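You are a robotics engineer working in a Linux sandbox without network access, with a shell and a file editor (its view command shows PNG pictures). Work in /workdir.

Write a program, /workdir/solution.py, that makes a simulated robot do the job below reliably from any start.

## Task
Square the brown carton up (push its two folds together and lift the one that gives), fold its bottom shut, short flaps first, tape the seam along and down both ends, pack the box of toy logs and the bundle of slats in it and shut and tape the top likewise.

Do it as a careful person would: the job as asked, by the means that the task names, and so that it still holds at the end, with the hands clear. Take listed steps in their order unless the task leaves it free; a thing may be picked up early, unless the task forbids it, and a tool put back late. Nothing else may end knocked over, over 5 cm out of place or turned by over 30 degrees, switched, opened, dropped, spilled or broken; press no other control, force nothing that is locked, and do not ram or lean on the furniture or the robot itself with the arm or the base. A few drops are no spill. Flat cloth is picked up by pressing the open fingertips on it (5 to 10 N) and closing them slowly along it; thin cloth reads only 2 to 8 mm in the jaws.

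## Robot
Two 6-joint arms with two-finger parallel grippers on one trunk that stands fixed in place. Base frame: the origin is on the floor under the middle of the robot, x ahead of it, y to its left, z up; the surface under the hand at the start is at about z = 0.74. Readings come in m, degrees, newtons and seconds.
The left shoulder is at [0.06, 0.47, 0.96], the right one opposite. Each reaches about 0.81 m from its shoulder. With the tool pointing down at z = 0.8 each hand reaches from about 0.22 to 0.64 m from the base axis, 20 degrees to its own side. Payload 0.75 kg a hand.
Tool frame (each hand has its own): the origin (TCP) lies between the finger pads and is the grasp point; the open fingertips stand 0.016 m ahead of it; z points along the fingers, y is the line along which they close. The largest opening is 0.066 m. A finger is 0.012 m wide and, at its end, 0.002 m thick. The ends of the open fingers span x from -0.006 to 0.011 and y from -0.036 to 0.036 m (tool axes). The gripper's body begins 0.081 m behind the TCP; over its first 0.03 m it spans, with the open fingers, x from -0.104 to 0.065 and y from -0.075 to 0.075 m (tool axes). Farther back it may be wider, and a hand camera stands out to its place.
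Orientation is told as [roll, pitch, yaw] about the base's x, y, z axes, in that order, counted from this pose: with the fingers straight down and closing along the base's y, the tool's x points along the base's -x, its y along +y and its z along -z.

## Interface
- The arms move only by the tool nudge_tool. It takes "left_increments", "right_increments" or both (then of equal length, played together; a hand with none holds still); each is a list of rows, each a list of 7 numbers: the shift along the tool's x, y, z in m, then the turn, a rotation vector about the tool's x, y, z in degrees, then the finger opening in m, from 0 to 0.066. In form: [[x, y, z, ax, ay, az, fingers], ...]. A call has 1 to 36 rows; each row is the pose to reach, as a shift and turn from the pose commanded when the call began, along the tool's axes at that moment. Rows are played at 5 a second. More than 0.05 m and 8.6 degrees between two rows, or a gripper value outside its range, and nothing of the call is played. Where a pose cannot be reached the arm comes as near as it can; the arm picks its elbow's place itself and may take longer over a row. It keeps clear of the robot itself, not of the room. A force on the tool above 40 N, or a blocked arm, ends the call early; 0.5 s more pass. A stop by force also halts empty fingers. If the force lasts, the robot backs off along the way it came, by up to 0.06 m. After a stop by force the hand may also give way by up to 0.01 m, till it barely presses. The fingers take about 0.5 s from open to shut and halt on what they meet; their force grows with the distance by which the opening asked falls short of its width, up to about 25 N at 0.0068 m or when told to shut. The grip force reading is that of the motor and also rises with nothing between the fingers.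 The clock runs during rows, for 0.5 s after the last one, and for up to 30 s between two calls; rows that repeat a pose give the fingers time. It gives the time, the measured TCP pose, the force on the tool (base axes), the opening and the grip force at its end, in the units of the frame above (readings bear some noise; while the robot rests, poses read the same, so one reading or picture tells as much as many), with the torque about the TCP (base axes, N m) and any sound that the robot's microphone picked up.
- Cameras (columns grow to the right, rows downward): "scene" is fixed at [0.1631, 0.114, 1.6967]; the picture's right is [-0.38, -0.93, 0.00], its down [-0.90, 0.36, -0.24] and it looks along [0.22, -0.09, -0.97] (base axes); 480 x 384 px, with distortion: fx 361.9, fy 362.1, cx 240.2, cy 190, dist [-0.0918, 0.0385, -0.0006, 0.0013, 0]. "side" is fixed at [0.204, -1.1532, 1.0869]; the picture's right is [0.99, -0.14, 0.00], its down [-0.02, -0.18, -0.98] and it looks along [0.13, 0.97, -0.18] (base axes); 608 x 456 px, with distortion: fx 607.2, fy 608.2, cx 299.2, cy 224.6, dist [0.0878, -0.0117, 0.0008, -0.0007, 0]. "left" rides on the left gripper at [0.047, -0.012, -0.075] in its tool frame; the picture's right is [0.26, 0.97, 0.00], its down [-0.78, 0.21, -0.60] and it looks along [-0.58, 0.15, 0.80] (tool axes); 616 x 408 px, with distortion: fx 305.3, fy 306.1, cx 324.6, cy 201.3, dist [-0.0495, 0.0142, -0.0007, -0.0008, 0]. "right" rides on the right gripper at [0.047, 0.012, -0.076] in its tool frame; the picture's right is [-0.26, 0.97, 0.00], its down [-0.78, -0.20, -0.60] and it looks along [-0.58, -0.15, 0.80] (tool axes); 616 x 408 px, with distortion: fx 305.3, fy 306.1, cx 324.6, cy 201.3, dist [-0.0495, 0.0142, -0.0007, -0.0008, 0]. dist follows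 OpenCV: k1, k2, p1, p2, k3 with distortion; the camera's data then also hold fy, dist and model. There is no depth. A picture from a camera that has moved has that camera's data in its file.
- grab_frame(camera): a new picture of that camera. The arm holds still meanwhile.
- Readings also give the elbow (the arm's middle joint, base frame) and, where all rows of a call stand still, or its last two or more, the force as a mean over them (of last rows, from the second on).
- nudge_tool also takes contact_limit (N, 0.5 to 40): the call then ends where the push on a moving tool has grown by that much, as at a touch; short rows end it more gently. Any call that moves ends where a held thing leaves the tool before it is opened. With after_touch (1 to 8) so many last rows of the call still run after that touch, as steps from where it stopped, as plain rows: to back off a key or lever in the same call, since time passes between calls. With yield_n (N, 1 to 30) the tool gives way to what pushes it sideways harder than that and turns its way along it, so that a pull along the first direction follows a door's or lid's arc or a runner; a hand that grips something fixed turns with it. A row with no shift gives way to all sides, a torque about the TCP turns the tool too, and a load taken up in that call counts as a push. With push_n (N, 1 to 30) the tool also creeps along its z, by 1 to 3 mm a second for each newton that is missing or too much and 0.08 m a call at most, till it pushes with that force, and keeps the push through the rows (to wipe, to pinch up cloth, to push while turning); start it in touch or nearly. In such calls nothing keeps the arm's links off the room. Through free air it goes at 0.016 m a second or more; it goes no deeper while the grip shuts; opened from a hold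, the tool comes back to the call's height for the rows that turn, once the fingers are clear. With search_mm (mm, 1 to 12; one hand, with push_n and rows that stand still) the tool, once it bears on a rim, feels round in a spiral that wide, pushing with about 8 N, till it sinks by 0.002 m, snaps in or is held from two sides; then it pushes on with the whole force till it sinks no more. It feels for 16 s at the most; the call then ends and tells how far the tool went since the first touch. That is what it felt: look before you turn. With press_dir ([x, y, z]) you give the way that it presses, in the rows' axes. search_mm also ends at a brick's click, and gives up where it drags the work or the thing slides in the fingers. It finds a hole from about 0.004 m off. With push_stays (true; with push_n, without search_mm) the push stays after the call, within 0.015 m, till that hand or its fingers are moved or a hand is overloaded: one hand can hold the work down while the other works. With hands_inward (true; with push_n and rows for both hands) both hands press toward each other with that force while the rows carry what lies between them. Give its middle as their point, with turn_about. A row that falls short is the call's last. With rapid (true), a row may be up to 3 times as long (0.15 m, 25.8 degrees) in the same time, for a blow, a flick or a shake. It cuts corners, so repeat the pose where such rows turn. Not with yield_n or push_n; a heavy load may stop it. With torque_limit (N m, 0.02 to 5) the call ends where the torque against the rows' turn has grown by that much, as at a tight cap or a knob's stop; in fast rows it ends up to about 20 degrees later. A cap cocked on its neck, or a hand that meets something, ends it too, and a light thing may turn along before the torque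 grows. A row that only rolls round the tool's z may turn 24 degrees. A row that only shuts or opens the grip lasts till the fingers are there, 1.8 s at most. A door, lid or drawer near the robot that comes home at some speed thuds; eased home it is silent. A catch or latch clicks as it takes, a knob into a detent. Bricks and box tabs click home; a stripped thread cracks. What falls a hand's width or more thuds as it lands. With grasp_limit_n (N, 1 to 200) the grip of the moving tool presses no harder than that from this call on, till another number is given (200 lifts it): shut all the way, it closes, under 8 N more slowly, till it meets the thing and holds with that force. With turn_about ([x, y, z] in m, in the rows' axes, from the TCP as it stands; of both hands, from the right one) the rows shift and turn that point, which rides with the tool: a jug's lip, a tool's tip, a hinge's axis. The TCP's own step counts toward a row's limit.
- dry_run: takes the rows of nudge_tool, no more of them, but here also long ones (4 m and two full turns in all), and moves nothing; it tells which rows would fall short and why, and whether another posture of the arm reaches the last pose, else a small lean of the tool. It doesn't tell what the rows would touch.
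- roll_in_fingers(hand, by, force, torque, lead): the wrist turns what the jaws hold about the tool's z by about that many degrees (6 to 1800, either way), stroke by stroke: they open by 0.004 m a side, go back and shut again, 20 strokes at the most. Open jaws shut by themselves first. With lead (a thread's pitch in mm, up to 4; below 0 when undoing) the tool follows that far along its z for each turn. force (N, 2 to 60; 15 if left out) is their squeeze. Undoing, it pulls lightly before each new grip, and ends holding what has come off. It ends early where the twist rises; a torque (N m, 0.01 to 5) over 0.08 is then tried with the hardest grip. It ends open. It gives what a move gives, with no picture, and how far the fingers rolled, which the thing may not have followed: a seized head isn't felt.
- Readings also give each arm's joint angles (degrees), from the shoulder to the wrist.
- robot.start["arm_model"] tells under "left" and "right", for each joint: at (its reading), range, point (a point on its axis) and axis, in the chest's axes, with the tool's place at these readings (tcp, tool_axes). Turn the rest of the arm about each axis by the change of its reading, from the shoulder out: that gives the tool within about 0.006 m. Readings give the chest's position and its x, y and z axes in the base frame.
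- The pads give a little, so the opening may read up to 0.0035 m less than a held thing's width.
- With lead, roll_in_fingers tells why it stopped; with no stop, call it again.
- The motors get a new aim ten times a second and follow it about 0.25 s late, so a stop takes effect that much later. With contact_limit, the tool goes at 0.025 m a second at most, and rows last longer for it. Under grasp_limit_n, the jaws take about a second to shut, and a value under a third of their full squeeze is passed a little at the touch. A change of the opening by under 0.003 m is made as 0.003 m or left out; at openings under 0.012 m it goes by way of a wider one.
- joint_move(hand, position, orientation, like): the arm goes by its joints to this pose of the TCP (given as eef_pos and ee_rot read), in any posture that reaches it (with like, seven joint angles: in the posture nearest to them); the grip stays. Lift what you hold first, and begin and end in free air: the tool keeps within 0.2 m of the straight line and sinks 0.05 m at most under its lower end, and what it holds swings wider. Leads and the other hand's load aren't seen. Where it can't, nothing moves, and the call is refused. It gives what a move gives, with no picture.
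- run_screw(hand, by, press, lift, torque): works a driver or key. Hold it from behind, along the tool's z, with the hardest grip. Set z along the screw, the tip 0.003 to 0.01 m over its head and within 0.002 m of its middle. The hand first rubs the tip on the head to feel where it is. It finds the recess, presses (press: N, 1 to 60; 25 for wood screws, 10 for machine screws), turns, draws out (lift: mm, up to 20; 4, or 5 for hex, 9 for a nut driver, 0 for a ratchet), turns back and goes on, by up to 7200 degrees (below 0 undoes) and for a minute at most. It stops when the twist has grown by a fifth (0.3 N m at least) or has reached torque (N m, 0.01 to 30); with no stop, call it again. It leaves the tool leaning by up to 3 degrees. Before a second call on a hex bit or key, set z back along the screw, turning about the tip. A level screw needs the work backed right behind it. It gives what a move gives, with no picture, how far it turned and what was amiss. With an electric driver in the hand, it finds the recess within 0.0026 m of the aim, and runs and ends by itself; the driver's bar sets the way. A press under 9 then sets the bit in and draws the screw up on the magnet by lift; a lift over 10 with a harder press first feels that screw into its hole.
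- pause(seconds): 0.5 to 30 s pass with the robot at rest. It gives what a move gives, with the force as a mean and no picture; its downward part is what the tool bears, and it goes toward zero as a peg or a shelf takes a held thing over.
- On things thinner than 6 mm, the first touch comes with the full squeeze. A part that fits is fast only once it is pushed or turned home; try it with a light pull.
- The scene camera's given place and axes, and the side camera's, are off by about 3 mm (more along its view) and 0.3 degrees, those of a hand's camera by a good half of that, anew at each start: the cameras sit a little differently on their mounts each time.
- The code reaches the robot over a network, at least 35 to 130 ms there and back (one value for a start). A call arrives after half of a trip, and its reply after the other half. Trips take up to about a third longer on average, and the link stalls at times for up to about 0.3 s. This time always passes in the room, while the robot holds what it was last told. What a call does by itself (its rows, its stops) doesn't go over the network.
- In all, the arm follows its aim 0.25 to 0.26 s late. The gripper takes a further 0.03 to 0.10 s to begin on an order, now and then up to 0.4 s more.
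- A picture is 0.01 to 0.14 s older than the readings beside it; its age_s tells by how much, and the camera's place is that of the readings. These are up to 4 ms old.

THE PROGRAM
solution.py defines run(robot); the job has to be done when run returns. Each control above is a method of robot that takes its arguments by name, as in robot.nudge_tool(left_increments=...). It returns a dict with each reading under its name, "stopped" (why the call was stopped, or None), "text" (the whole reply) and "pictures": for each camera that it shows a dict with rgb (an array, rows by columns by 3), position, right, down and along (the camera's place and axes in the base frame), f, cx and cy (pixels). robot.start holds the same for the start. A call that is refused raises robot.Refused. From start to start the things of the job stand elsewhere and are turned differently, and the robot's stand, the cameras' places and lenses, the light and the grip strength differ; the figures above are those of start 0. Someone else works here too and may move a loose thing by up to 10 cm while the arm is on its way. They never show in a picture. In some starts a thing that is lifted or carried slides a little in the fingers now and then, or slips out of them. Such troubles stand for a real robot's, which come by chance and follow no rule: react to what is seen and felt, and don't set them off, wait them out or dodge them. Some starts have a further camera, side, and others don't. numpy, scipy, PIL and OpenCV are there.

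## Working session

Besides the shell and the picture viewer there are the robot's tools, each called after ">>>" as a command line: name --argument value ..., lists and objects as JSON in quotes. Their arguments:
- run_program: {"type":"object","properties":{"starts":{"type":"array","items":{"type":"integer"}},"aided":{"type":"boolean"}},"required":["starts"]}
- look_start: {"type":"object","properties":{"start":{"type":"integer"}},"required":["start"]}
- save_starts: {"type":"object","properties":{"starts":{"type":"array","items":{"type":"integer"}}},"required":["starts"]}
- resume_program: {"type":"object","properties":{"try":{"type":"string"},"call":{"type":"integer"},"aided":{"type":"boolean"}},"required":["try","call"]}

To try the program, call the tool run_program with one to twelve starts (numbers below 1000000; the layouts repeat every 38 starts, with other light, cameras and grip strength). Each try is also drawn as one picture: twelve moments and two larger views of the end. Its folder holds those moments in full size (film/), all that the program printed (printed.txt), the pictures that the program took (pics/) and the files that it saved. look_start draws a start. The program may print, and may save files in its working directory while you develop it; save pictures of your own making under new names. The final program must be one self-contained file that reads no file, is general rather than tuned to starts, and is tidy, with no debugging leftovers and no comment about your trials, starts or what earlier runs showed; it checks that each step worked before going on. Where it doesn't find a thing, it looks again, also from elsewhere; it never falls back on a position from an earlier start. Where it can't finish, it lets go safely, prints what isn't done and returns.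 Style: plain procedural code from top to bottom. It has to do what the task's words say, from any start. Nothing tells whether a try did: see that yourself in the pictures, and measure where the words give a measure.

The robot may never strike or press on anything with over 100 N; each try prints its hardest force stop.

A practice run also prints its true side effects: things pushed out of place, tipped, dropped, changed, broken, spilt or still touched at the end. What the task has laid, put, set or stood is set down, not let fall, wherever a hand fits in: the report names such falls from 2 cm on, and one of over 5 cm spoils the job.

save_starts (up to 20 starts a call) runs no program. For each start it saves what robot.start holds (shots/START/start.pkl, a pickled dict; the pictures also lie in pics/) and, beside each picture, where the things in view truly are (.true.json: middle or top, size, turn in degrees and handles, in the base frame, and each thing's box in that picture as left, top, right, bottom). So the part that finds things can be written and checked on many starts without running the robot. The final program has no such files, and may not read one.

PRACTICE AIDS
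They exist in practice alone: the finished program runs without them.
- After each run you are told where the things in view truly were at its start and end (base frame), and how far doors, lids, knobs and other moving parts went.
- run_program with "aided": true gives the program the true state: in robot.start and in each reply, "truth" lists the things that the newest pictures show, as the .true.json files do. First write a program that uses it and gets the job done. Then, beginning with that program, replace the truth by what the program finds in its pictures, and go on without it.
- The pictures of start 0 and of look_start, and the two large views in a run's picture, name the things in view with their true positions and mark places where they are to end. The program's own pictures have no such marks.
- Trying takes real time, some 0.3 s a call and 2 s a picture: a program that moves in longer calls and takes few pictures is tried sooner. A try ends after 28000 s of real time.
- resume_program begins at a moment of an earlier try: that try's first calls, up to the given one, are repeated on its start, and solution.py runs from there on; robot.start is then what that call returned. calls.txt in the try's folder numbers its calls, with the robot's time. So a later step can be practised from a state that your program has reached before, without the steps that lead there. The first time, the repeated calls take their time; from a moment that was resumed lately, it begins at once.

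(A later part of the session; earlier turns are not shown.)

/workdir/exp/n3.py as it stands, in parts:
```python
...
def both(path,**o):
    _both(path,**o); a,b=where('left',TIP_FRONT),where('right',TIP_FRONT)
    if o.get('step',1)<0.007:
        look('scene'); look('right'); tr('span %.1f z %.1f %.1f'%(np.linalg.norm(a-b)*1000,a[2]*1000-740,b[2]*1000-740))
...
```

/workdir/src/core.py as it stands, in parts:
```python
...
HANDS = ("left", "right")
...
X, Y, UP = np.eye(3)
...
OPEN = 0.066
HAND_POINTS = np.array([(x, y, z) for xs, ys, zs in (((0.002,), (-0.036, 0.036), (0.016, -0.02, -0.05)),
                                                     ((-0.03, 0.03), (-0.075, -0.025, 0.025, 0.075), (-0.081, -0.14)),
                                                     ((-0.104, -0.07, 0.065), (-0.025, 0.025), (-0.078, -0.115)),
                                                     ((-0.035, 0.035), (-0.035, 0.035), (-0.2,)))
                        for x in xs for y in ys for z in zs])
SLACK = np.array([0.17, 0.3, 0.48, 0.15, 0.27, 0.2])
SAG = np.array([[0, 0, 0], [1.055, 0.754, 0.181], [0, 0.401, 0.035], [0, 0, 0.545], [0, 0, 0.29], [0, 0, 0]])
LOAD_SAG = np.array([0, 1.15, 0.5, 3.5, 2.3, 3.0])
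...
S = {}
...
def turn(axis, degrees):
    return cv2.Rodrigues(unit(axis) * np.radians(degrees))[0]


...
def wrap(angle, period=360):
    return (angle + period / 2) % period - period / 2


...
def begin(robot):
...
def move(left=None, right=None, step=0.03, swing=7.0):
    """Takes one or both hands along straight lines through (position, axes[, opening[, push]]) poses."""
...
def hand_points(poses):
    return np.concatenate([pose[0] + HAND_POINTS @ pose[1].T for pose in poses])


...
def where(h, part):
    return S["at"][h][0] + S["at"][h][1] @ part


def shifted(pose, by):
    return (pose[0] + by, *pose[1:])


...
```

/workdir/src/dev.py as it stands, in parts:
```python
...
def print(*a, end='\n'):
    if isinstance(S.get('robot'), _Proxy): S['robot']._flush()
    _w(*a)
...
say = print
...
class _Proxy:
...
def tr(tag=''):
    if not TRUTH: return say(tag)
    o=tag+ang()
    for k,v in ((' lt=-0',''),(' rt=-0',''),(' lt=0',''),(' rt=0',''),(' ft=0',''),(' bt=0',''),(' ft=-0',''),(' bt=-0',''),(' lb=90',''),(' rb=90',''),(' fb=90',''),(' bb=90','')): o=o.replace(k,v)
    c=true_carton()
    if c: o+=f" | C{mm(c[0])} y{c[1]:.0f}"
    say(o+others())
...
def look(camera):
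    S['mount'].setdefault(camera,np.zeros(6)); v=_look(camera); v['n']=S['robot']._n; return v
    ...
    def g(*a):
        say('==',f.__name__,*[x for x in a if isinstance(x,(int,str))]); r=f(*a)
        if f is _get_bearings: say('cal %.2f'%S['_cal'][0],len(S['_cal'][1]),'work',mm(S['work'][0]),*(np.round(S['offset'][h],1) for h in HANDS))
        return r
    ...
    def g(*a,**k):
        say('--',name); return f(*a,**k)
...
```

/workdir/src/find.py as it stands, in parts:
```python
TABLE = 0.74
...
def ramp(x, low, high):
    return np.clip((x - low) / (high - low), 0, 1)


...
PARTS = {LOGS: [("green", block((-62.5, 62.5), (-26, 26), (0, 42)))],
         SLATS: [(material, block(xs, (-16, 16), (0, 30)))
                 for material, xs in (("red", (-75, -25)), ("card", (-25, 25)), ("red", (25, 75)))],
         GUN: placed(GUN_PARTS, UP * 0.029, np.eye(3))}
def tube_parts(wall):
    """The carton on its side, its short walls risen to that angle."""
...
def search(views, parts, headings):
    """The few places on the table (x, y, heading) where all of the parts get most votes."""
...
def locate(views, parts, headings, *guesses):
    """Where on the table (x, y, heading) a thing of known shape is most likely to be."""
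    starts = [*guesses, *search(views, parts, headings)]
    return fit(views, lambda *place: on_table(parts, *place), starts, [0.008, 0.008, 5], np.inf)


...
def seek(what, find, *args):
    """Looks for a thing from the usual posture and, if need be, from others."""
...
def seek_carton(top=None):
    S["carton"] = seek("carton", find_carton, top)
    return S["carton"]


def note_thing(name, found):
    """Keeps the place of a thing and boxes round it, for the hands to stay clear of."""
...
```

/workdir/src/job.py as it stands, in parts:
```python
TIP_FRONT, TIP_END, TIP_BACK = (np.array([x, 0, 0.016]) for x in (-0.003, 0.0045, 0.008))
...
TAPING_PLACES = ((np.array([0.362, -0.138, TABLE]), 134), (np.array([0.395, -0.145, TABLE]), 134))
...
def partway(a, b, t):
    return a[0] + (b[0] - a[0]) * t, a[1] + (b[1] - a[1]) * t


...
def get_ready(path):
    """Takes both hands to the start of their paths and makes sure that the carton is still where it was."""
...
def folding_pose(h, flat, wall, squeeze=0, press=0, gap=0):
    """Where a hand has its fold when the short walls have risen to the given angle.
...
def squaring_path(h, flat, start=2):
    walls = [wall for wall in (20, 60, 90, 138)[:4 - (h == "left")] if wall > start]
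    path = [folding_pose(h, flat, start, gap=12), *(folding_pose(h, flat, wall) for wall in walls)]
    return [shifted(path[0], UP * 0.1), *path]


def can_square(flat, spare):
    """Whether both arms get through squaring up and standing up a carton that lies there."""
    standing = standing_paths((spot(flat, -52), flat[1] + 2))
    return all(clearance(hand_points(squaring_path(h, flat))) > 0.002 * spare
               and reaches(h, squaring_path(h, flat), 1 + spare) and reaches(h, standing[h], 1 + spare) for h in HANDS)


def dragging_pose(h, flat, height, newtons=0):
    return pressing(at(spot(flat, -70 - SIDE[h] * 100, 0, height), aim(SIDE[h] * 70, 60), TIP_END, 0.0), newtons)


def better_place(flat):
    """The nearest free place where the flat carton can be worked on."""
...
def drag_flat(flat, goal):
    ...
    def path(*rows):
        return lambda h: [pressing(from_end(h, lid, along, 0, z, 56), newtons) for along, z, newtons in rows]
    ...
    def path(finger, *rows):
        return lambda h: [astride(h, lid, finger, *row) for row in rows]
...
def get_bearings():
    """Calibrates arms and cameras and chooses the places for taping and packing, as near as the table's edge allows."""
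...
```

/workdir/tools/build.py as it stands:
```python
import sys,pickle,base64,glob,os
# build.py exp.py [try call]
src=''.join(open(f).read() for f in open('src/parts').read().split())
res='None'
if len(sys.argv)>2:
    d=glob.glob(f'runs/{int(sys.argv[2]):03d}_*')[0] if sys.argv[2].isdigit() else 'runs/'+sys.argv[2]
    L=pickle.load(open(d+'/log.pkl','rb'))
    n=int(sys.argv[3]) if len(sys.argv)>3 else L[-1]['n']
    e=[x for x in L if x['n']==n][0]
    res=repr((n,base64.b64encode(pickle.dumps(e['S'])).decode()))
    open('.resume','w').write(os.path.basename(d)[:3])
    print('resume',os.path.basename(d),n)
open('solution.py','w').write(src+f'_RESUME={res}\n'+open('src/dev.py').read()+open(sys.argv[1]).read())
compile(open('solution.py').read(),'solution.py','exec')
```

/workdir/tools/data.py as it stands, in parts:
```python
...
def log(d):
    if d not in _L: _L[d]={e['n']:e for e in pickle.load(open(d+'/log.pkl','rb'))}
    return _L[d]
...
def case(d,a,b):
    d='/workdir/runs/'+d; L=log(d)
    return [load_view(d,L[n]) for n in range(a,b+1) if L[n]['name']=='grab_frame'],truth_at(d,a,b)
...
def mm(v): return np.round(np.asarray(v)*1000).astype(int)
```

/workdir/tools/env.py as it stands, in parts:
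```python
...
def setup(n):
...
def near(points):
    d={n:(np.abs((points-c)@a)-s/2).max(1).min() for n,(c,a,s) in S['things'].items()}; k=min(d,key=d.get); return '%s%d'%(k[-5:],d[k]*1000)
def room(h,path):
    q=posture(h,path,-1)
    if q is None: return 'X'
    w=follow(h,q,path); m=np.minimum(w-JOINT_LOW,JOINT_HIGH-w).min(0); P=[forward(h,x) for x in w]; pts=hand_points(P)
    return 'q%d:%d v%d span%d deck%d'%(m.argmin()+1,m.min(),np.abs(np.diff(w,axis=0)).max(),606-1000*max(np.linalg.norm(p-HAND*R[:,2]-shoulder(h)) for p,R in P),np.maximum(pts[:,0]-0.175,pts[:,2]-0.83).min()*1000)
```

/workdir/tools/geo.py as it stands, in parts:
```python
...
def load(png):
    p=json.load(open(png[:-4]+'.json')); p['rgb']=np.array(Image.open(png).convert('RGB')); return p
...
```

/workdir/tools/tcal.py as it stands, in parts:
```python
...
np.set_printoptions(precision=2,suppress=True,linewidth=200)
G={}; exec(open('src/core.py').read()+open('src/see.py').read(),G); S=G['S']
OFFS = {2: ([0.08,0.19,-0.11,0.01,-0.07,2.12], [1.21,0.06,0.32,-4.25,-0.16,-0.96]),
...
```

```bash
cd /workdir/tools && cat > o2.py <<'E'
from data import *
for d in sorted(glob.glob('/workdir/runs/089*')):
    L=log(d); lines=open(d+'/log.txt').read().split('\n'); b=os.path.basename(d); k=0
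    for i,l in enumerate(lines):
        if l.startswith('-- open_tube') and k<2:
            k+=1
            f=[x for x in lines[:i] if 'FIND carton0' in x][-1]; m=re.search(r'-> \[ *(-?\d+) +(-?\d+)\] y(\d+) w(-?\d+)',f); g=(int(m[1])/1000,int(m[2])/1000,float(m[3])); w=int(m[4])
            n0=int(re.match(r'#(\d+)',lines[i+1])[1]); n=next(n for n in range(n0,n0+12) if L[n]['name']=='grab_frame')
            V,T=case(b,n,n+2); t=T['brown carton']; tc=np.array(t['centre'][:2]); R=turn(UP,t['yaw']%180)[:2,:2]
            o=[]
            for views,ww in ((V,w),(V,2),(V[1:],2)):
                x=locate(views,tube_parts(ww),g[2]+np.arange(-30,31,10),g); o.append('%s %.1f'%(mm((x[:2]-tc)@R),wrap(x[2]-t['yaw'],180)))
            print(b,'w',w,'first',mm((np.array(g[:2])-tc)@R),'%.1f'%wrap(g[2]-t['yaw'],180),'| close',*o,sep='  ')
E
python3 o2.py
```

```text
089_start0  w  1  first  [-2 -4]  -1.0  | close  [-3 -4] -1.4  [-4 -4] -1.5  [-4 -4] -1.5
089_start10  w  0  first  [ 2 -2]  1.0  | close  [-1 -1] 1.1  [-2 -2] 1.1  [-2 -2] 1.1
089_start10  w  -1  first  [ 2 -4]  1.0  | close  [ 0 -1] 0.5  [-2 -2] 0.8  [-2 -2] 0.8
089_start15  w  3  first  [3 1]  1.0  | close  [1 0] 0.6  [2 0] 0.5  [2 0] 0.5
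089_start18  w  0  first  [ 2 -4]  1.0  | close  [-2 -1] 0.9  [-2 -3] 0.6  [-2 -3] 0.6
089_start20  w  2  first  [-8 -1]  -1.0  | close  [-11   0] -0.7  [-11   0] -0.7  [-11  -1] -0.5
089_start20  w  2  first  [-7 -1]  -1.0  | close  [-12   0] -0.7  [-12   0] -0.7  [-12   0] -0.6
089_start28  w  1  first  [3 0]  0.0  | close  [1 1] 0.2  [0 1] 0.1  [-1  1] 0.1
089_start32  w  1  first  [-3  1]  0.0  | close  [-4  0] -0.8  [-4  0] -0.4  [-5  0] -0.5
089_start33  w  1  first  [1 3]  0.0  | close  [1 1] -0.2  [0 1] -0.4  [0 2] -0.3
089_start33  w  1  first  [1 3]  0.0  | close  [0 1] -0.1  [0 1] -0.5  [0 1] -0.4
089_start4  w  1  first  [-2 -4]  0.0  | close  [-3 -2] -0.4  [-3 -3] -0.5  [-3 -2] -0.5
089_start5  w  2  first  [-1 -2]  0.0  | close  [ 0 -3] -0.3  [ 0 -3] -0.3  [ 0 -3] -0.3
089_start7  w  0  first  [-3 -4]  0.0  | close  [-4 -1] -0.0  [-4 -1] 0.4  [-4 -1] 0.4
089_start9  w  2  first  [-1 -2]  0.0  | close  [-2 -1] 0.3  [-2 -1] 0.3  [-2 -1] 0.2
089_start9  w  3  first  [-1 -2]  0.0  | close  [-3 -1] 0.5  [-3 -1] 0.4  [-3 -1] 0.4
```

```bash
cd /workdir && cp src/job.py src/job_k1.py && cat > exp/q2.py <<'E'
def feel_table(flat):
    found = {}
    for height in np.arange(0.009, -0.008, -0.002):
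        before = {h: where(h, TIP_BACK)[2] for h in HANDS if h not in found}
        if not before: break
        poses = {h: folding_pose(h, flat, 2, gap=13) for h in before}
        move(**{h: shifted(p, UP * (TABLE + height - (p[0] + p[1] @ TIP_BACK)[2])) for h, p in poses.items()})
        say('   feel %.0f'%(height*1000),*['%.1f'%(where(h,TIP_BACK)[2]*1000-740) for h in HANDS])
        found.update({h: where(h, TIP_BACK)[2] - TABLE for h in before if before[h] - where(h, TIP_BACK)[2] < 0.0009})
    return found
def experiment(robot):
    begin(robot); get_bearings()
    tube=seek_carton()
    for name in PARTS: note_thing(name, seek(name, find_thing, name))
    if not can_square(tube,0):
        drag_flat(tube,better_place(tube)); tube=seek_carton()
    for dz in (0,-2,2,-4,4,6):
        flat=(tube[0],tube[1])
        def fold(*states):
            both(lambda h: [shifted(folding_pose(h, flat, *state), UP * rise[h]) for state in states], step=0.005)
            a,b=where("left", TIP_FRONT),where("right", TIP_FRONT)
            return '%.1f(z%.1f,%.1f)'%(np.linalg.norm(a-b)*1000,a[2]*1000-740,b[2]*1000-740)
        get_ready(lambda h: squaring_path(h, flat, 2))
        both(lambda h: shifted(folding_pose(h, flat, 2, gap=13), UP * (0.012-0.005*(h=='right'))),step=0.02)
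        rise=feel_table(flat); rise['right']+=dz/1000
        o=[fold((2,0,0,13),(2,0,0,6)),fold((2,0,0,-3)),fold((2,12)),fold((20,16))]
        look('scene'); tr(f'TRY dz {dz} rise {np.round(np.array([rise["left"],rise["right"]])*1000,1)} '+' '.join(o))
        fold((10,6),(2,0,0,4),(2,0,0,13))
        both(lambda h: shifted(folding_pose(h, flat, 2, gap=13), UP * 0.1))
        tube=seek_carton()
E
python3 tools/build.py exp/q2.py
```

```text
(no output)
```

>>> run_program --starts '[4,10,20]' --aided true

```text
start 4: the program ran to its end; ended at 234 s after 185 calls; force stops 0; side effects: none; picture: runs/096_start4/film.png
truly, at the start (base frame, m): brown carton middle [0.465, -0.077, 0.742], turned -105.0 degrees; box of toy logs middle [0.419, 0.133, 0.761], turned -147.0 degrees; brown carton inside top [0.427, -0.067, 0.813], turned -105.0 degrees; bundle of slats middle [0.667, 0.146, 0.755], turned 178.0 degrees; brown carton back bottom flap middle [0.35, -0.191, 0.751], turned to 0.0 degrees (shut 90.0, open 0.0); brown carton front bottom flap middle [0.387, -0.056, 0.742], turned to 0.0 degrees (shut 90.0, open 0.0); brown carton left bottom flap middle [0.4, -0.023, 0.748], turned to 0.0 degrees (shut 90.0, open 0.0); brown carton right bottom flap middle [0.345, -0.226, 0.744], turned to -0.0 degrees (shut 90.0, open 0.0); brown carton back wall middle [0.429, -0.212, 0.751], turned to 178.0 degrees (shut 90.0, open 0.0); brown carton left wall middle [0.474, -0.043, 0.748], turned to 2.0 degrees (shut 90.0, open 0.0); brown carton back top flap middle [0.507, -0.234, 0.751], turned to 0.0 degrees (shut 90.0, open 0.0); brown carton front top flap middle [0.544, -0.099, 0.742], turned to 0.0 degrees (shut 90.0, open 0.0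); brown carton left top flap middle [0.549, -0.064, 0.748], turned to 0.0 degrees (shut 90.0, open 0.0); red tape gun middle [0.462, -0.408, 0.769], turned -1.0 degrees; carton leaflet middle [0.741, -0.13, 0.873], turned -90.0 degrees
truly, at the end (base frame, m): brown carton middle [0.43, -0.084, 0.742], turned -103.0 degrees; box of toy logs middle [0.419, 0.133, 0.761], turned -147.0 degrees; brown carton inside top [0.391, -0.076, 0.813], turned -103.0 degrees; bundle of slats middle [0.667, 0.146, 0.755], turned 178.0 degrees; red tape gun middle [0.462, -0.408, 0.769], turned -1.0 degrees; brown carton back top flap middle [0.479, -0.237, 0.767], turned to 0.1 degrees (shut 90.0, open 0.0); brown carton right top flap middle [0.467, -0.271, 0.752], turned to 0.2 degrees (shut 90.0, open 0.0); brown carton back wall middle [0.4, -0.219, 0.767], turned to 171.3 degrees (shut 90.0, open 0.0); brown carton right wall middle [0.392, -0.255, 0.752], turned to 8.7 degrees (shut 90.0, open 0.0); brown carton back bottom flap middle [0.32, -0.202, 0.767], turned to 0.1 degrees (shut 90.0, open 0.0); brown carton right bottom flap middle [0.316, -0.238, 0.752], turned to 0.1 degrees (shut 90.0, open 0.0)
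truly, parts that move: brown carton back bottom flap turns from 90 (shut) to 0 (open) degrees: 0 at the start, 0 to 0.1 on the way, 0.1 at the end; brown carton front bottom flap turns from 90 (shut) to 0 (open) degrees: 0 at the start, 0 to 0.6 on the way, 0.6 at the end; brown carton left bottom flap turns from 90 (shut) to 0 (open) degrees: 0 at the start, 0 to 0.1 on the way, 0.1 at the end; brown carton right bottom flap turns from 90 (shut) to 0 (open) degrees: -0 at the start, -0 to 0.1 on the way, 0.1 at the end; brown carton back wall turns from 90 (shut) to 0 (open) degrees: 178 at the start, 153 to 178 on the way, 171.3 at the end; brown carton left wall turns from 90 (shut) to 0 (open) degrees: 2 at the start, 2 to 27 on the way, 8.7 at the end; brown carton back top flap turns from 90 (shut) to 0 (open) degrees: 0 at the start, 0 to 0.1 on the way, 0.1 at the end; brown carton front top flap turns from 90 (shut) to 0 (open) degrees: 0 at the start, 0 to 0.3 on the way, 0.3 at the end

start 10: the program ran to its end; ended at 216 s after 160 calls; force stops 0; side effects: none; picture: runs/096_start10/film.png
truly, at the start (base frame, m): brown carton middle [0.487, -0.06, 0.742], turned -90.0 degrees; box of toy logs middle [0.408, 0.164, 0.761], turned -151.0 degrees; brown carton inside top [0.447, -0.06, 0.813], turned -90.0 degrees; bundle of slats middle [0.603, 0.158, 0.755], turned 6.0 degrees; brown carton front bottom flap middle [0.406, -0.06, 0.742], turned to 0.0 degrees (shut 90.0, open 0.0); brown carton left bottom flap middle [0.41, -0.025, 0.748], turned to 0.0 degrees (shut 90.0, open 0.0); brown carton back bottom flap middle [0.406, -0.2, 0.751], turned to 0.0 degrees (shut 90.0, open 0.0); brown carton left wall middle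 [0.487, -0.025, 0.748], turned to 2.0 degrees (shut 90.0, open 0.0); brown carton right bottom flap middle [0.41, -0.235, 0.744], turned to -0.0 degrees (shut 90.0, open 0.0); brown carton back wall middle [0.487, -0.2, 0.751], turned to 178.0 degrees (shut 90.0, open 0.0); brown carton right wall middle [0.487, -0.235, 0.744], turned to 2.0 degrees (shut 90.0, open 0.0); brown carton left top flap middle [0.564, -0.025, 0.748], turned to 0.0 degrees (shut 90.0, open 0.0); brown carton front top flap middle [0.568, -0.06, 0.742], turned to 0.0 degrees (shut 90.0, open 0.0); brown carton back top flap middle [0.568, -0.2, 0.751], turned to 0.0 degrees (shut 90.0, open 0.0); brown carton right top flap middle [0.565, -0.235, 0.744], turned to -0.0 degrees (shut 90.0, open 0.0)
truly, at the end (base frame, m): brown carton middle [0.482, -0.07, 0.742], turned -88.0 degrees; box of toy logs middle [0.408, 0.164, 0.761], turned -151.0 degrees; brown carton inside top [0.442, -0.072, 0.813], turned -88.0 degrees; bundle of slats middle [0.603, 0.158, 0.755], turned 6.0 degrees; red tape gun middle [0.505, -0.425, 0.769], turned -2.0 degrees; brown carton right bottom flap middle [0.411, -0.248, 0.744], turned to -0.0 degrees (shut 90.0, open 0.0); brown carton right wall middle [0.489, -0.245, 0.744], turned to 2.0 degrees (shut 90.0, open 0.0); brown carton back bottom flap middle [0.406, -0.213, 0.751], turned to 0.0 degrees (shut 90.0, open 0.0); brown carton back wall middle [0.487, -0.21, 0.751], turned to 178.0 degrees (shut 90.0, open 0.0); brown carton right top flap middle [0.566, -0.242, 0.744], turned to -0.0 degrees (shut 90.0, open 0.0)
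truly, parts that move: brown carton front bottom flap turns from 90 (shut) to 0 (open) degrees: 0 at the start, 0 to 0 on the way, 0 at the end; brown carton left bottom flap turns from 90 (shut) to 0 (open) degrees: 0 at the start, 0 to 0 on the way, 0 at the end; brown carton back bottom flap turns from 90 (shut) to 0 (open) degrees: 0 at the start, 0 to 0 on the way, 0 at the end; brown carton left wall turns from 90 (shut) to 0 (open) degrees: 2 at the start, 2 to 2 on the way, 2 at the end; brown carton right bottom flap turns from 90 (shut) to 0 (open) degrees: -0 at the start, -0 to -0 on the way, -0 at the end; brown carton back wall turns from 90 (shut) to 0 (open) degrees: 178 at the start, 178 to 178 on the way, 178 at the end; brown carton right wall turns from 90 (shut) to 0 (open) degrees: 2 at the start, 2 to 2 on the way, 2 at the end; brown carton left top flap turns from 90 (shut) to 0 (open) degrees: 0 at the start, 0 to 0 on the way, 0 at the end

start 20: the program ran to its end; ended at 213 s after 157 calls; force stops 0; side effects: none; picture: runs/096_start20/film.png
truly, at the start (base frame, m): brown carton middle [0.474, -0.014, 0.742], turned -107.0 degrees; box of toy logs middle [0.428, 0.179, 0.761], turned 10.0 degrees; brown carton inside top [0.436, -0.002, 0.813], turned -107.0 degrees; bundle of slats middle [0.567, 0.25, 0.755], turned 0.0 degrees; brown carton back bottom flap middle [0.355, -0.124, 0.751], turned to 0.0 degrees (shut 90.0, open 0.0); brown carton right bottom flap middle [0.348, -0.158, 0.744], turned to -0.0 degrees (shut 90.0, open 0.0); brown carton front bottom flap middle [0.396, 0.01, 0.742], turned to 0.0 degrees (shut 90.0, open 0.0); brown carton left bottom flap middle [0.411, 0.042,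 0.748], turned to 0.0 degrees (shut 90.0, open 0.0); brown carton back wall middle [0.433, -0.148, 0.751], turned to 178.0 degrees (shut 90.0, open 0.0); brown carton left wall middle [0.485, 0.019, 0.748], turned to 2.0 degrees (shut 90.0, open 0.0); brown carton back top flap middle [0.51, -0.172, 0.751], turned to 0.0 degrees (shut 90.0, open 0.0); brown carton front top flap middle [0.552, -0.038, 0.742], turned to 0.0 degrees (shut 90.0, open 0.0); brown carton left top flap middle [0.559, -0.004, 0.748], turned to 0.0 degrees (shut 90.0, open 0.0)
truly, at the end (base frame, m): brown carton middle [0.481, 0.049, 0.742], turned -102.0 degrees; box of toy logs middle [0.419, 0.209, 0.761], turned 15.0 degrees; brown carton inside top [0.442, 0.058, 0.813], turned -102.0 degrees; bundle of slats middle [0.567, 0.25, 0.755], turned 0.0 degrees; red tape gun middle [0.601, -0.39, 0.769], turned 7.0 degrees
truly, parts that move: brown carton back bottom flap turns from 90 (shut) to 0 (open) degrees: 0 at the start, 0 to 0 on the way, 0 at the end; brown carton right bottom flap turns from 90 (shut) to 0 (open) degrees: -0 at the start, -0 to -0 on the way, -0 at the end; brown carton front bottom flap turns from 90 (shut) to 0 (open) degrees: 0 at the start, 0 to 0.1 on the way, 0.1 at the end; brown carton left bottom flap turns from 90 (shut) to 0 (open) degrees: 0 at the start, 0 to 0 on the way, 0 at the end; brown carton back wall turns from 90 (shut) to 0 (open) degrees: 178 at the start, 158.9 to 178 on the way, 177.6 at the end; brown carton left wall turns from 90 (shut) to 0 (open) degrees: 2 at the start, 2 to 21.1 on the way, 2.4 at the end; brown carton back top flap turns from 90 (shut) to 0 (open) degrees: 0 at the start, 0 to 0 on the way, 0 at the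 end; brown carton front top flap turns from 90 (shut) to 0 (open) degrees: 0 at the start, 0 to 0.3 on the way, 0.3 at the end
```

```bash
cd /workdir && for s in 4 10 20; do echo "== start $s"; grep -E "TRY|feel|FIND carton|Trouble|rror" runs/096_start$s/log.txt | awk '/feel/{printf "[%s: %s %s] ",$2,$3,$4; next} {print ""; print}' | grep -v '^$' | cut -c1-210; done
```

```text
== start 4
  FIND carton0 pics 24-26 [96/0/3 95/0/5 97/0/5] 0.3s -> [468 -81] y75 w1 f[] err[ 3 -4] -0.4 || | C[ 447 -144  746] y75 logs[ 419  133  761 -147    0] slats[667 146 755 178   0] gun[ 462 -408  769   -1    0] l
  FIND carton0 pics 38-40 [96/0/0 96/0/2 97/0/0] 0.4s -> [449 -62] y75 w0 f[] err[ 3 -2] 0.3 || | C[ 428 -128  746] y76
[9: 5.4 8.9] [7: 3.2 6.6] [5: 1.9 3.6] [3: -0.6 2.3] [1: -0.4 1.1] [-1: -0.6 1.1] 
TRY dz 0 rise [-0.4  1.1] 359.2(z2.5,9.1) 347.5(z2.4,9.8) 347.4(z2.5,9.5) 309.5(z11.4,56.6) bb=0 fb=0 lb=0 rb=0 lw=2 | C[ 424 -142  746] y77
  FIND carton0 pics 62-64 [96/0/3 95/1/4 97/0/3] 0.4s -> [440 -83] y77 w1 f[] err[ 3 -3] -0.7 || | C[ 422 -148  746] y77
[9: 6.0 9.3] [7: 4.9 6.7] [5: 2.2 3.8] [3: 2.5 2.6] [1: 2.4 0.9] [-1: 2.2 0.8] 
TRY dz -2 rise [ 2.5 -1.2] 358.1(z4.1,6.8) 347.7(z2.5,7.6) 347.2(z4.4,7.2) 342.0(z3.7,51.6) bb=0 fb=0 lb=0 rb=0 lw=20 | C[ 423 -144  768] y78
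  FIND carton0 pics 86-88 [96/0/3 95/1/6 97/0/3] 0.4s -> [440 -82] y77 w4 f[] err[ 4 -3] 0.0 || | C[ 421 -147  750] y77
[9: 5.5 8.6] [7: 2.7 6.3] [5: 1.6 4.5] [3: -0.1 3.0] [1: -0.0 1.8] [-1: -0.1 0.7] [-3: -0.2 0.9] 
TRY dz 2 rise [-0.   2.9] 361.0(z2.6,11.2) 347.6(z2.5,11.5) 347.0(z3.3,11.1) 341.4(z2.7,55.9) bb=0 fb=0 lb=0 rb=0 lw=22 | C[ 422 -142  770] y77
  FIND carton0 pics 111-113 [96/0/3 95/1/6 97/0/3] 0.4s -> [438 -82] y77 w5 f[] err[ 3 -3] -0.2 || | C[ 420 -147  751] y77
[9: 8.2 9.1] [7: 5.2 5.9] [5: 4.1 4.7] [3: 0.8 2.9] [1: -0.8 1.8] [-1: -1.0 1.1] 
TRY dz -4 rise [-1.  -2.9] 360.3(z2.4,5.7) 346.2(z2.4,6.3) 345.8(z2.6,6.4) 338.7(z2.6,49.8) bb=0 fb=0 lb=0 rb=0 lw=24 | C[ 420 -142  772] y77
  FIND carton0 pics 135-137 [96/0/3 95/1/6 97/0/3] 0.4s -> [436 -83] y77 w6 f[] err[ 3 -3] 0.1 || | C[ 418 -148  752] y77
[9: 7.6 8.7] [7: 5.5 6.8] [5: 1.8 5.0] [3: -0.0 3.4] [1: -0.7 1.5] [-1: -0.8 0.9] 
TRY dz 4 rise [-0.7  4.9] 360.6(z2.5,11.8) 346.0(z2.5,13.6) 345.4(z2.3,13.7) 338.7(z2.5,57.9) bb=0 fb=0 lb=0 rb=0 lw=26 | C[ 418 -144  774] y77
  FIND carton0 pics 159-161 [96/0/3 95/1/6 97/0/3] 0.3s -> [434 -85] y77 w7 f[] err[ 3 -3] 0.1 || bb=0 rb=0 | C[ 416 -150  754] y77
[9: 8.0 8.2] [7: 3.1 6.3] [5: 1.8 4.6] [3: 1.3 2.7] [1: 1.4 0.8] [-1: 1.1 0.8] 
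TRY dz 6 rise [1.3 6.8] 358.6(z3.4,13.6) 345.7(z2.5,14.9) 345.3(z3.6,14.4) 338.2(z4.9,59.2) bb=0 fb=0 lb=0 rb=0 lw=27 | C[ 416 -146  776] y78
  FIND carton0 pics 183-185 [96/0/4 96/0/6 97/0/4] 0.3s -> [432 -87] y77 w7 f[] err[ 2 -3] 0.4 || bb=0 rb=0 | C[ 415 -152  754] y77
== start 10
  FIND carton0 pics 24-26 [96/0/0 94/3/0 97/0/0] 0.3s -> [492 -59] y91 w-1 f[] err[5 1] 0.9 || bb=0 rb=-0 | C[ 487 -130  746] y90 logs[ 408  164  761 -151    0] slats[603 158 755   6   0] gun[ 506 -414  769    
[9: 10.1 12.9] [7: 7.6 12.8] [5: 3.2 12.7] [3: 1.4 12.7] [1: 1.8 12.6] 
TRY dz 0 rise [ 1.8 12.9] 358.1(z5.4,21.2) 340.5(z4.9,21.4) 322.6(z8.4,21.2) 307.6(z15.5,68.1) bb=0 fb=0 lb=0 rb=-0 lw=2 | C[ 487 -131  746] y90 leaflet[ 791 -130  873  -90    0]
  FIND carton0 pics 47-49 [96/0/0 94/2/0 96/1/1] 0.4s -> [491 -61] y92 w-1 f[] err[4 0] 1.8 || bb=0 rb=-0 | C[ 487 -131  746] y90
[9: 8.1 12.2] [7: 6.4 12.1] [5: 2.9 12.1] [3: 0.2 12.0] [1: -0.8 11.9] [-1: -1.4 11.9] 
TRY dz -2 rise [-1.4 10.2] 359.3(z2.2,18.1) 340.9(z1.4,18.0) 324.5(z7.0,18.7) 309.3(z12.1,64.8) bb=0 fb=0 lb=0 rb=-0 lw=2 | C[ 486 -140  746] y91
  FIND carton0 pics 71-73 [96/0/0 93/3/0 96/1/0] 0.4s -> [490 -70] y92 w-0 f[] err[6 0] 1.0 || bb=0 rb=-0 | C[ 486 -140  746] y91
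[9: 7.7 12.5] [7: 5.7 11.9] [5: 1.0 11.7] [3: 0.4 11.6] 
TRY dz 2 rise [ 0.4 13.9] 358.4(z3.3,21.7) 339.4(z4.4,23.8) 323.6(z12.3,23.5) 308.9(z13.1,70.0) bb=0 fb=0 lb=0 rb=-0 lw=2 | C[ 486 -141  746] y92 gun[ 505 -423  769   -2    0]
  FIND carton0 pics 93-95 [96/0/0 94/2/0 97/1/0] 0.4s -> [489 -71] y93 w-1 f[] err[5 0] 0.7 || bb=0 rb=-0 | C[ 486 -141  746] y92
[9: 5.4 12.2] [7: 5.5 12.1] 
TRY dz -4 rise [5.5 8.2] 357.8(z8.9,17.0) 340.3(z9.3,17.4) 323.2(z17.8,18.6) 304.8(z18.9,63.2) bb=0 fb=0 lb=0 rb=-0 lw=2 | C[ 484 -136  746] y91
  FIND carton0 pics 113-115 [96/0/0 94/3/0 97/1/0] 0.4s -> [489 -66] y92 w-1 f[] err[6 0] 1.3 || bb=0 rb=-0 | C[ 484 -136  746] y91
[9: 8.7 10.7] [7: 6.1 10.6] [5: 2.5 10.4] [3: 1.5 10.4] [1: -0.8 10.3] [-1: -0.6 10.2] 
TRY dz 4 rise [-0.6 14.7] 357.8(z3.3,22.9) 342.1(z3.3,23.3) 323.4(z9.3,23.8) 308.0(z12.6,69.8) bb=0 fb=0 lb=0 rb=-0 lw=2 | C[ 484 -140  746] y92
  FIND carton0 pics 137-139 [96/0/0 94/2/0 97/1/0] 0.3s -> [487 -70] y93 w-1 f[] err[5 0] 1.3 || bb=0 rb=-0 | C[ 484 -140  746] y92
[9: 7.6 10.1] [7: 4.9 9.9] [5: 5.1 9.7] 
TRY dz 6 rise [ 5.1 15.9] 358.9(z7.5,24.6) 341.4(z8.0,25.8) 323.9(z14.8,27.9) 307.4(z16.9,69.7) bb=0 fb=0 lb=0 rb=-0 lw=2 | C[ 484 -140  746] y92
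  FIND carton0 pics 158-160 [96/0/0 94/2/0 97/1/0] 0.3s -> [487 -70] y93 w-1 f[] err[5 0] 1.3 || bb=0 rb=-0 | C[ 484 -140  746] y92
== start 20
  FIND carton0 pics 24-26 [97/0/0 95/1/0 97/1/0] 0.3s -> [473 -22] y72 w2 f[] err[-1 -8] -1.0 || logs[428 179 761  10   0] slats[567 250 755   0   0] gun[ 601 -390  769    7    0] leaflet[745 -25 873 -81   0]
[9: 6.3 9.4] [7: 3.4 7.5] [5: 1.7 4.6] [3: 0.9 4.4] 
TRY dz 0 rise [0.9 4.4] 358.8(z4.3,11.7) 347.3(z4.1,12.4) 347.3(z4.5,12.4) 342.3(z4.1,57.7) bb=0 fb=0 lb=0 rb=-0 lw=21 | C[456 -75 769] y73
  FIND carton0 pics 46-48 [97/0/0 96/1/0 97/1/0] 0.4s -> [473 -20] y73 w5 f[] err[-1 -8] 0.0 ||
[9: 9.4 6.6] [7: 5.9 5.3] [5: 5.5 4.4] 
TRY dz -2 rise [5.5 2.4] 358.6(z8.3,11.1) 342.7(z9.1,9.1) 337.2(z10.4,9.8) 310.6(z17.7,57.2) bb=0 fb=0 lb=0 rb=-0 lw=7 | C[456 -63 772] y74
  FIND carton0 pics 67-69 [97/0/0 95/0/0 97/1/0] 0.4s -> [477   5] y73 w2 f[] err[-1 -8] -1.0 ||
[9: 16.0 6.7] [7: 15.8 5.8] 
TRY dz 2 rise [16.   7.8] 360.6(z20.1,14.7) 341.5(z19.3,15.7) 323.7(z19.5,19.5) 307.1(z24.2,65.8) bb=0 fb=0 lb=0 rb=0 lw=4 | C[461 -46 748] y75 logs[428 183 761  10   0]
  FIND carton0 pics 87-89 [97/0/0 95/0/0 96/1/0] 0.4s -> [479  14] y74 w3 f[] err[ 0 -8] -0.8 ||
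[9: 20.2 8.5] [7: 19.1 6.3] [5: 17.4 4.9] [3: 16.0 4.5] [1: 13.2 4.5] [-1: 12.4 4.4] 
TRY dz -4 rise [12.4  0.5] 359.0(z15.7,9.3) 339.8(z15.6,9.7) 323.3(z14.6,11.9) 305.8(z21.8,59.4) bb=0 fb=0 lb=0 rb=-0 lw=2 | C[464 -29 746] y77 logs[425 197 761   9   0]
  FIND carton0 pics 111-113 [97/0/0 96/0/0 96/1/0] 0.3s -> [480  30] y76 w1 f[] err[ 0 -9] -1.3 ||
[9: 15.2 8.4] [7: 14.7 5.6] [5: 14.5 4.3] [3: 14.4 4.2] 
TRY dz 4 rise [14.7  8.2] 359.8(z18.4,14.9) 340.4(z18.9,16.5) 324.8(z19.4,20.2) 307.9(z23.7,67.0) bb=0 fb=0 lb=0 rb=-0 lw=3 | C[466 -22 748] y78 logs[421 205 761  13   0]
  FIND carton0 pics 133-135 [97/0/0 95/0/0 97/1/0] 0.3s -> [481  38] y77 w2 f[] err[ 0 -8] -1.1 ||
[9: 19.2 8.7] [7: 18.9 6.0] [5: 18.7 4.5] [3: 18.4 4.3] 
TRY dz 6 rise [19.2 10.3] 359.8(z24.5,18.4) 341.7(z23.1,19.2) 325.9(z22.5,21.9) 307.3(z27.8,68.1) bb=0 fb=0 lb=0 rb=-0 lw=2 | C[466 -19 747] y78
  FIND carton0 pics 155-157 [97/0/0 96/0/0 96/1/0] 0.3s -> [481  40] y77 w2 f[] err[ 0 -9] -1.0 || logs[419 209 761  15   0]
```

```bash
cd /workdir && python3 - <<'E'
import re
s=open('src/core.py').read()
old=s[s.index("HAND_POINTS = "):s.index("SLACK = ")]
new='''HAND_POINTS = np.array([(x, y, z) for xs, ys, zs in (((0.002,), (-0.036, 0.036), (0.016, -0.02, -0.05)),
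                                                     ((0.064,), (-0.03, 0, 0.03), (-0.06,)),
                                                     ((-0.03, 0.03), (-0.075, -0.025, 0.025, 0.075), (-0.081, -0.14)),
                                                     ((-0.104, -0.07, 0.065), (-0.025, 0.025), (-0.078, -0.115)),
                                                     ((-0.035, 0.035), (-0.035, 0.035), (-0.2,)))
                        for x in xs for y in ys for z in zs])
'''
open('src/core.py','w').write(s.replace(old,new))
E
cat tools/lay.py | head -30; ls tools/extra.pkl; cd tools; cat > r5.py <<'E'
from env import *
import time,json
FR=json.load(open('front.json'))
def spare_of(flat):
    o=[]
    for h in HANDS:
        P=squaring_path(h,flat); P2=P+[shifted(P[1],-UP*0.004*(h=='right'))]
        o.append(near(hand_points(P2))+' '+room(h,P)[:6])
    return o
for n in range(38):
    T,flat=setup(n); far=ramp(FR.get(str(n),0.25),0.265,0.3); S['work']=partway(*TAPING_PLACES,far)
    ok=can_square(flat,0); o=''
    if not ok:
        t0=time.time()
        try:
            g=better_place(flat); o='-> %s %.0f'%(mm(g[0]-flat[0])[:2],g[1])+' '+' '.join(room(h,[dragging_pose(h,flat,120),dragging_pose(h,flat,12),dragging_pose(h,g,12)])[:6] for h in HANDS)
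        except Unfinished as e: o=str(e)
        o+=' %.0fs'%(time.time()-t0)
    print(n,mm(flat[0][:2]),int(flat[1]),far,ok,*spare_of(flat),o)
E
python3 r5.py
```

```text
import json,glob,numpy as np
def layout(s):
    T={}
    for f in glob.glob(f'/workdir/shots/{s}/pics/*.true.json'):
        t=json.load(open(f))
        for x in (t if isinstance(t,list) else t['things']): T[x['name']]=x
    return T
if __name__=='__main__':
    for s in range(38):
        T=layout(s); f=lambda n:'%4d %4d %4d'%(T[n]['centre'][0]*1000,T[n]['centre'][1]*1000,T[n]['yaw']) if n in T else ' '*14
        print('%2d'%s,'|'.join(f(n) for n in ('brown carton','box of toy logs','bundle of slats','red tape gun','carton leaflet')),[n for n in T if not n.startswith(('brown','box of toy','bundle of sl','red tape','carton leaf'))])ls: cannot access 'tools/extra.pkl': No such file or directory
Traceback (most recent call last):
  File "/workdir/tools/r5.py", line 11, in <module>
    T,flat=setup(n); far=ramp(FR.get(str(n),0.25),0.265,0.3); S['work']=partway(*TAPING_PLACES,far)
                         ~~~~^^^^^^^^^^^^^^^^^^^^^^^^^^^^^^^
  File "<string>", line 503, in ramp
TypeError: unsupported operand type(s) for -: 'list' and 'float'
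```

```bash
cd /workdir/tools && cat front.json | head -c 600; echo; python3 lay.py
```

```text
{"0": [0.2, 0.276], "1": [0.244, 0.19], "2": [0.25, 0.27], "3": [0.248, 0.228], "4": [0.248, 0.216], "5": [0.242, 0.228], "6": [0.22, 0.27], "7": [0.242, 0.16], "8": [0.254, 0.22], "9": [0.25, 0.268], "10": [0.296, 0.216], "11": [0.244, 0.226], "12": [0.252, 0.218], "13": [0.25, 0.22], "14": [0.254, 0.222], "15": [0.244, 0.27], "16": [0.252, 0.228], "17": [0.246, 0.228], "18": [0.24, 0.222], "19": [0.252, 0.168], "20": [0.3, 0.272], "21": [0.244, 0.218], "22": [0.246, 0.22], "23": [0.246, 0.282], "24": [0.244, 0.164], "25": [0.246, 0.146], "26": [0.258, 0.228], "27": [0.242, 0.218], "28": [0.2
 0  377  -25  -85| 342  185   74| 563  203  174|              | 663  -61  -84 []
 1  351  -58  -84| 373  138  -25| 550  123   -3|              | 702 -135  -85 []
 2  437  -10  -90| 446  238    2| 542  180    0| 456 -364    0| 741  -80  -90 []
 3  437  -60  -90| 330  129  106| 581  163 -160|              |               []
 4  465  -77 -105| 419  133 -147| 667  146  178| 462 -408   -1| 741 -130  -90 []
 5  414  -74  -90| 320  132  108| 465  156  -12| 442 -448   11|               []
 6  366  -28  -83| 338  179 -152| 580  220 -156| 464 -397   -1| 616  -67  -92 []
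 7  453 -109 -101| 344  132  112| 537  120  -79| 506 -455    3|               []
 8  390  -14  -91| 619  177    2| 558   -3  -79| 456 -414    0| 741 -130  -90 []
 9  470  -34  -83| 404  237    0| 434  170    3| 435 -359   -8| 715  -38  -84 []
10  487  -60  -90| 408  164 -151| 603  158    6|              |               []
11               | 345  126  167| 512  115  -60|              |               ['packing scale tare button', 'packing scale']
12  437  -60  -90| 308  143  113| 601  161 -162| 456 -414    0|               ['packing scale tare button', 'packing scale']
13  422  -73  -79| 394  123  -18| 588  141 -156| 521 -423   -2|               []
14               | 338  101  156| 568  156  167| 456 -414    0|               ['packing scale tare button', 'packing scale']
15  370    5  -63| 375  195  173| 575  217  176|              | 685  -37  -85 []
16  379  -50  -91| 380  140   64| 563  175   -4| 460 -455    2| 668 -151  -91 []
17  366  -71  -60| 345  134  147| 504  153  151| 463 -435   10|               []
18  428  -45 -117| 351  155  -19| 510  150 -150|              |               []
19  445  -86  -76| 338  125   75| 486  120  -25| 445 -442   -2| 748 -158  -90 []
20  474  -14 -107| 428  179   10| 567  250    0|              |               []
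21  409  -95 -112| 324  134  106| 511  116  173| 457 -418   -5|               []
22  394 -119  -85| 373  108   23| 569  150   -1| 471 -444    6|               []
23  459   27  -85| 336  201   15| 505  199 -165| 466 -391    4| 730    4  -91 []
24  437  -60  -90| 316  128    1| 542  130    0| 456 -414    0|               []
25               | 330  110   14| 510  156   17| 433 -442   -3| 745 -126  -91 []
26  437  -60  -90| 389  152 -119| 561  147  -42|              |               ['packing scale tare button', 'packing scale']
27  371  -78  -92| 414  138  -17| 581  147 -163| 438 -444   13|               []
28  379  -77  -91| 391  114    5| 544  119 -123| 523 -456    3|               []
29               | 479  252  -80| 576  104  -83| 449 -348   -2| 736  -11  -86 []
30  470   -3 -104| 340  246  -84| 508  219  123| 432 -353    2|               []
31  437  -60  -90| 367  130    0| 522  156    6| 456 -415    0|               []
32               | 397  136  109| 575  123  -20|              |               ['packing scale tare button', 'packing scale', 'notepad', 'right finishing bench drawer']
33  422  -94 -111| 444  103  157| 643  160   32| 443 -438   -6|               []
34  448  -68  -91| 335  148    7| 499  132   35|              |               []
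35  416  -83  -85| 415  152  -59| 637  129   51| 455 -425    1|               []
36  437   40  -90| 388  241  -43| 554  267  -27|              |               []
37               | 383  118  106| 518  118   33|              |               ['packing scale tare button', 'packing scale']
```

```bash
cd /workdir/tools && cat > extra.py <<'E'
import pickle,glob,os,re
X={}
for d in sorted(glob.glob('/workdir/runs/*_start*')):
    if not os.path.exists(d+'/log.pkl') or int(os.path.basename(d)[:3])<60: continue
    try: L=pickle.load(open(d+'/log.pkl','rb'))
    except Exception: continue
    if not L or L[0]['n']!=1: continue
    n=int(d.split('start')[1])%38; T={}
    for e in L:
        if e['n']>27: break
        for t in e['reply'].get('truth',[]): T.setdefault(t['name'],t)
    for k,v in T.items(): X.setdefault(n,{}).setdefault(k,v)
pickle.dump(X,open('extra.pkl','wb')); print(sorted(X))
E
python3 extra.py; sed -i 's/FR.get(str(n),0.25)/FR[str(n)][0]/' r5.py; python3 r5.py
```

```text
[0, 1, 2, 4, 5, 6, 7, 9, 10, 15, 18, 20, 23, 28, 32, 33]
0 [377 -25] 95 0.0 False  logs-7 q2:29  andle15 q2:35  -> [42 40] 94 q2:27  q2:35  0s
1 [351 -58] 96 0.0 True  logs2 q2:28   roll30 q2:42  
2 [437 -10] 90 0.0 False slats10 q2:23   roll-10 q2:26  -> [-40  20] 90 q2:23  q2:36  1s
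3 [437 -60] 90 0.0 False  logs23 q2:18   roll-10 q2:33  there is no room to square the carton up 1s
4 [465 -77] 75 0.0 False  logs17 q2:0 v andle0 q2:34  there is no room to square the carton up 1s
5 [414 -74] 90 0.0 False  logs21 q2:19   roll-10 q2:38  there is no room to square the carton up 1s
6 [366 -28] 97 0.0 True  logs3 q2:30  andle12 q2:37  
7 [ 453 -109] 79 0.0 False slats19 q2:0 v andle0 q2:38  -> [ 0 20] 79 q2:4 v q2:41  0s
8 [390 -14] 89 0.0 True slats73 q2:27   roll22 q2:33  
9 [470 -34] 97 0.0 False slats16 q2:19   roll-10 q2:22  there is no room to square the carton up 1s
10 [487 -60] 90 0.8857142857142856 False  logs16 q2:10   roll-10 q2:25  there is no room to square the carton up 1s
11 [437 -10] 90 0.0 False  logs-6 q2:23   roll-3 q2:26  there is no room to square the carton up 1s
12 [437 -60] 90 0.0 False  logs32 q2:18   roll-10 q2:33  -> [40 70] 90 q2:17  q2:31  1s
13 [422 -73] 101 0.0 False  logs-5 q2:21   roll-6 q2:32  there is no room to square the carton up 1s
14 [437 -10] 90 0.0 False  logs-1 q2:23   roll-3 q2:26  there is no room to square the carton up 1s
15 [370   5] 117 0.0 False  logs4 X  roll22 q2:23  there is no room to square the carton up 1s
16 [379 -50] 89 0.0 False  logs-7 q2:25   roll22 q2:39  there is no room to square the carton up 1s
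17 [366 -71] 120 0.0 False  logs15 q2:28   roll-10 q2:24  there is no room to square the carton up 1s
18 [428 -45] 63 0.0 True slats4 q2:6 v andle46 q3:31  
19 [445 -86] 104 0.0 False  logs12 q2:18   roll-10 q2:26  there is no room to square the carton up 1s
20 [474 -14] 73 1.0 True  logs7 q2:8 v andle48 q2:24  
21 [409 -95] 68 0.0 True slats22 q2:4 v andle0 q3:28  
22 [ 394 -119] 95 0.0 True  logs10 q2:16  andle0 q2:40  
23 [459  27] 95 0.0 True slats4 q2:25   roll5 q2:13  
24 [437 -60] 90 0.0 False slats10 q2:18   roll-10 q2:33  there is no room to square the carton up 1s
25 [437 -10] 90 0.0 True  logs3 q2:23   roll14 q2:26  
26 [437 -60] 90 0.0 False  logs10 q2:18   roll-10 q2:33  there is no room to square the carton up 1s
27 [371 -78] 88 0.0 True  logs10 q2:22  andle15 q2:44  
28 [379 -77] 89 0.0 False  logs-2 q2:22  andle22 q2:42  -> [ 66 -20] 92 q2:10  q2:38  1s
29 [437 -10] 90 0.0 False  logs10 q2:23   roll-10 q2:26  -> [-40  40] 90 q2:23  q2:36  1s
30 [470  -3] 76 0.0 True slats4 q2:13  andle0 q2:23  
31 [437 -60] 90 0.0 False  logs0 q2:18   roll-10 q2:33  there is no room to square the carton up 1s
32 [486 -78] 88 1.0 True  logs18 q2:6 v andle0 q2:28  
33 [422 -94] 69 0.0 True  logs0 q2:2 v andle0 q3:32  
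34 [448 -68] 89 0.0 False slats4 q2:15   roll-10 q2:33  there is no room to square the carton up 1s
35 [416 -83] 95 0.0 False  logs2 q2:19   roll-10 q2:37  there is no room to square the carton up 1s
36 [437  40] 90 0.0 False  logs-7 q2:27   roll38 q2:17  -> [ 40 -20] 90 q2:22  q2:30  0s
37 [437 -10] 90 0.0 False  logs-7 q2:23   roll-3 q2:26  there is no room to square the carton up 1s
```

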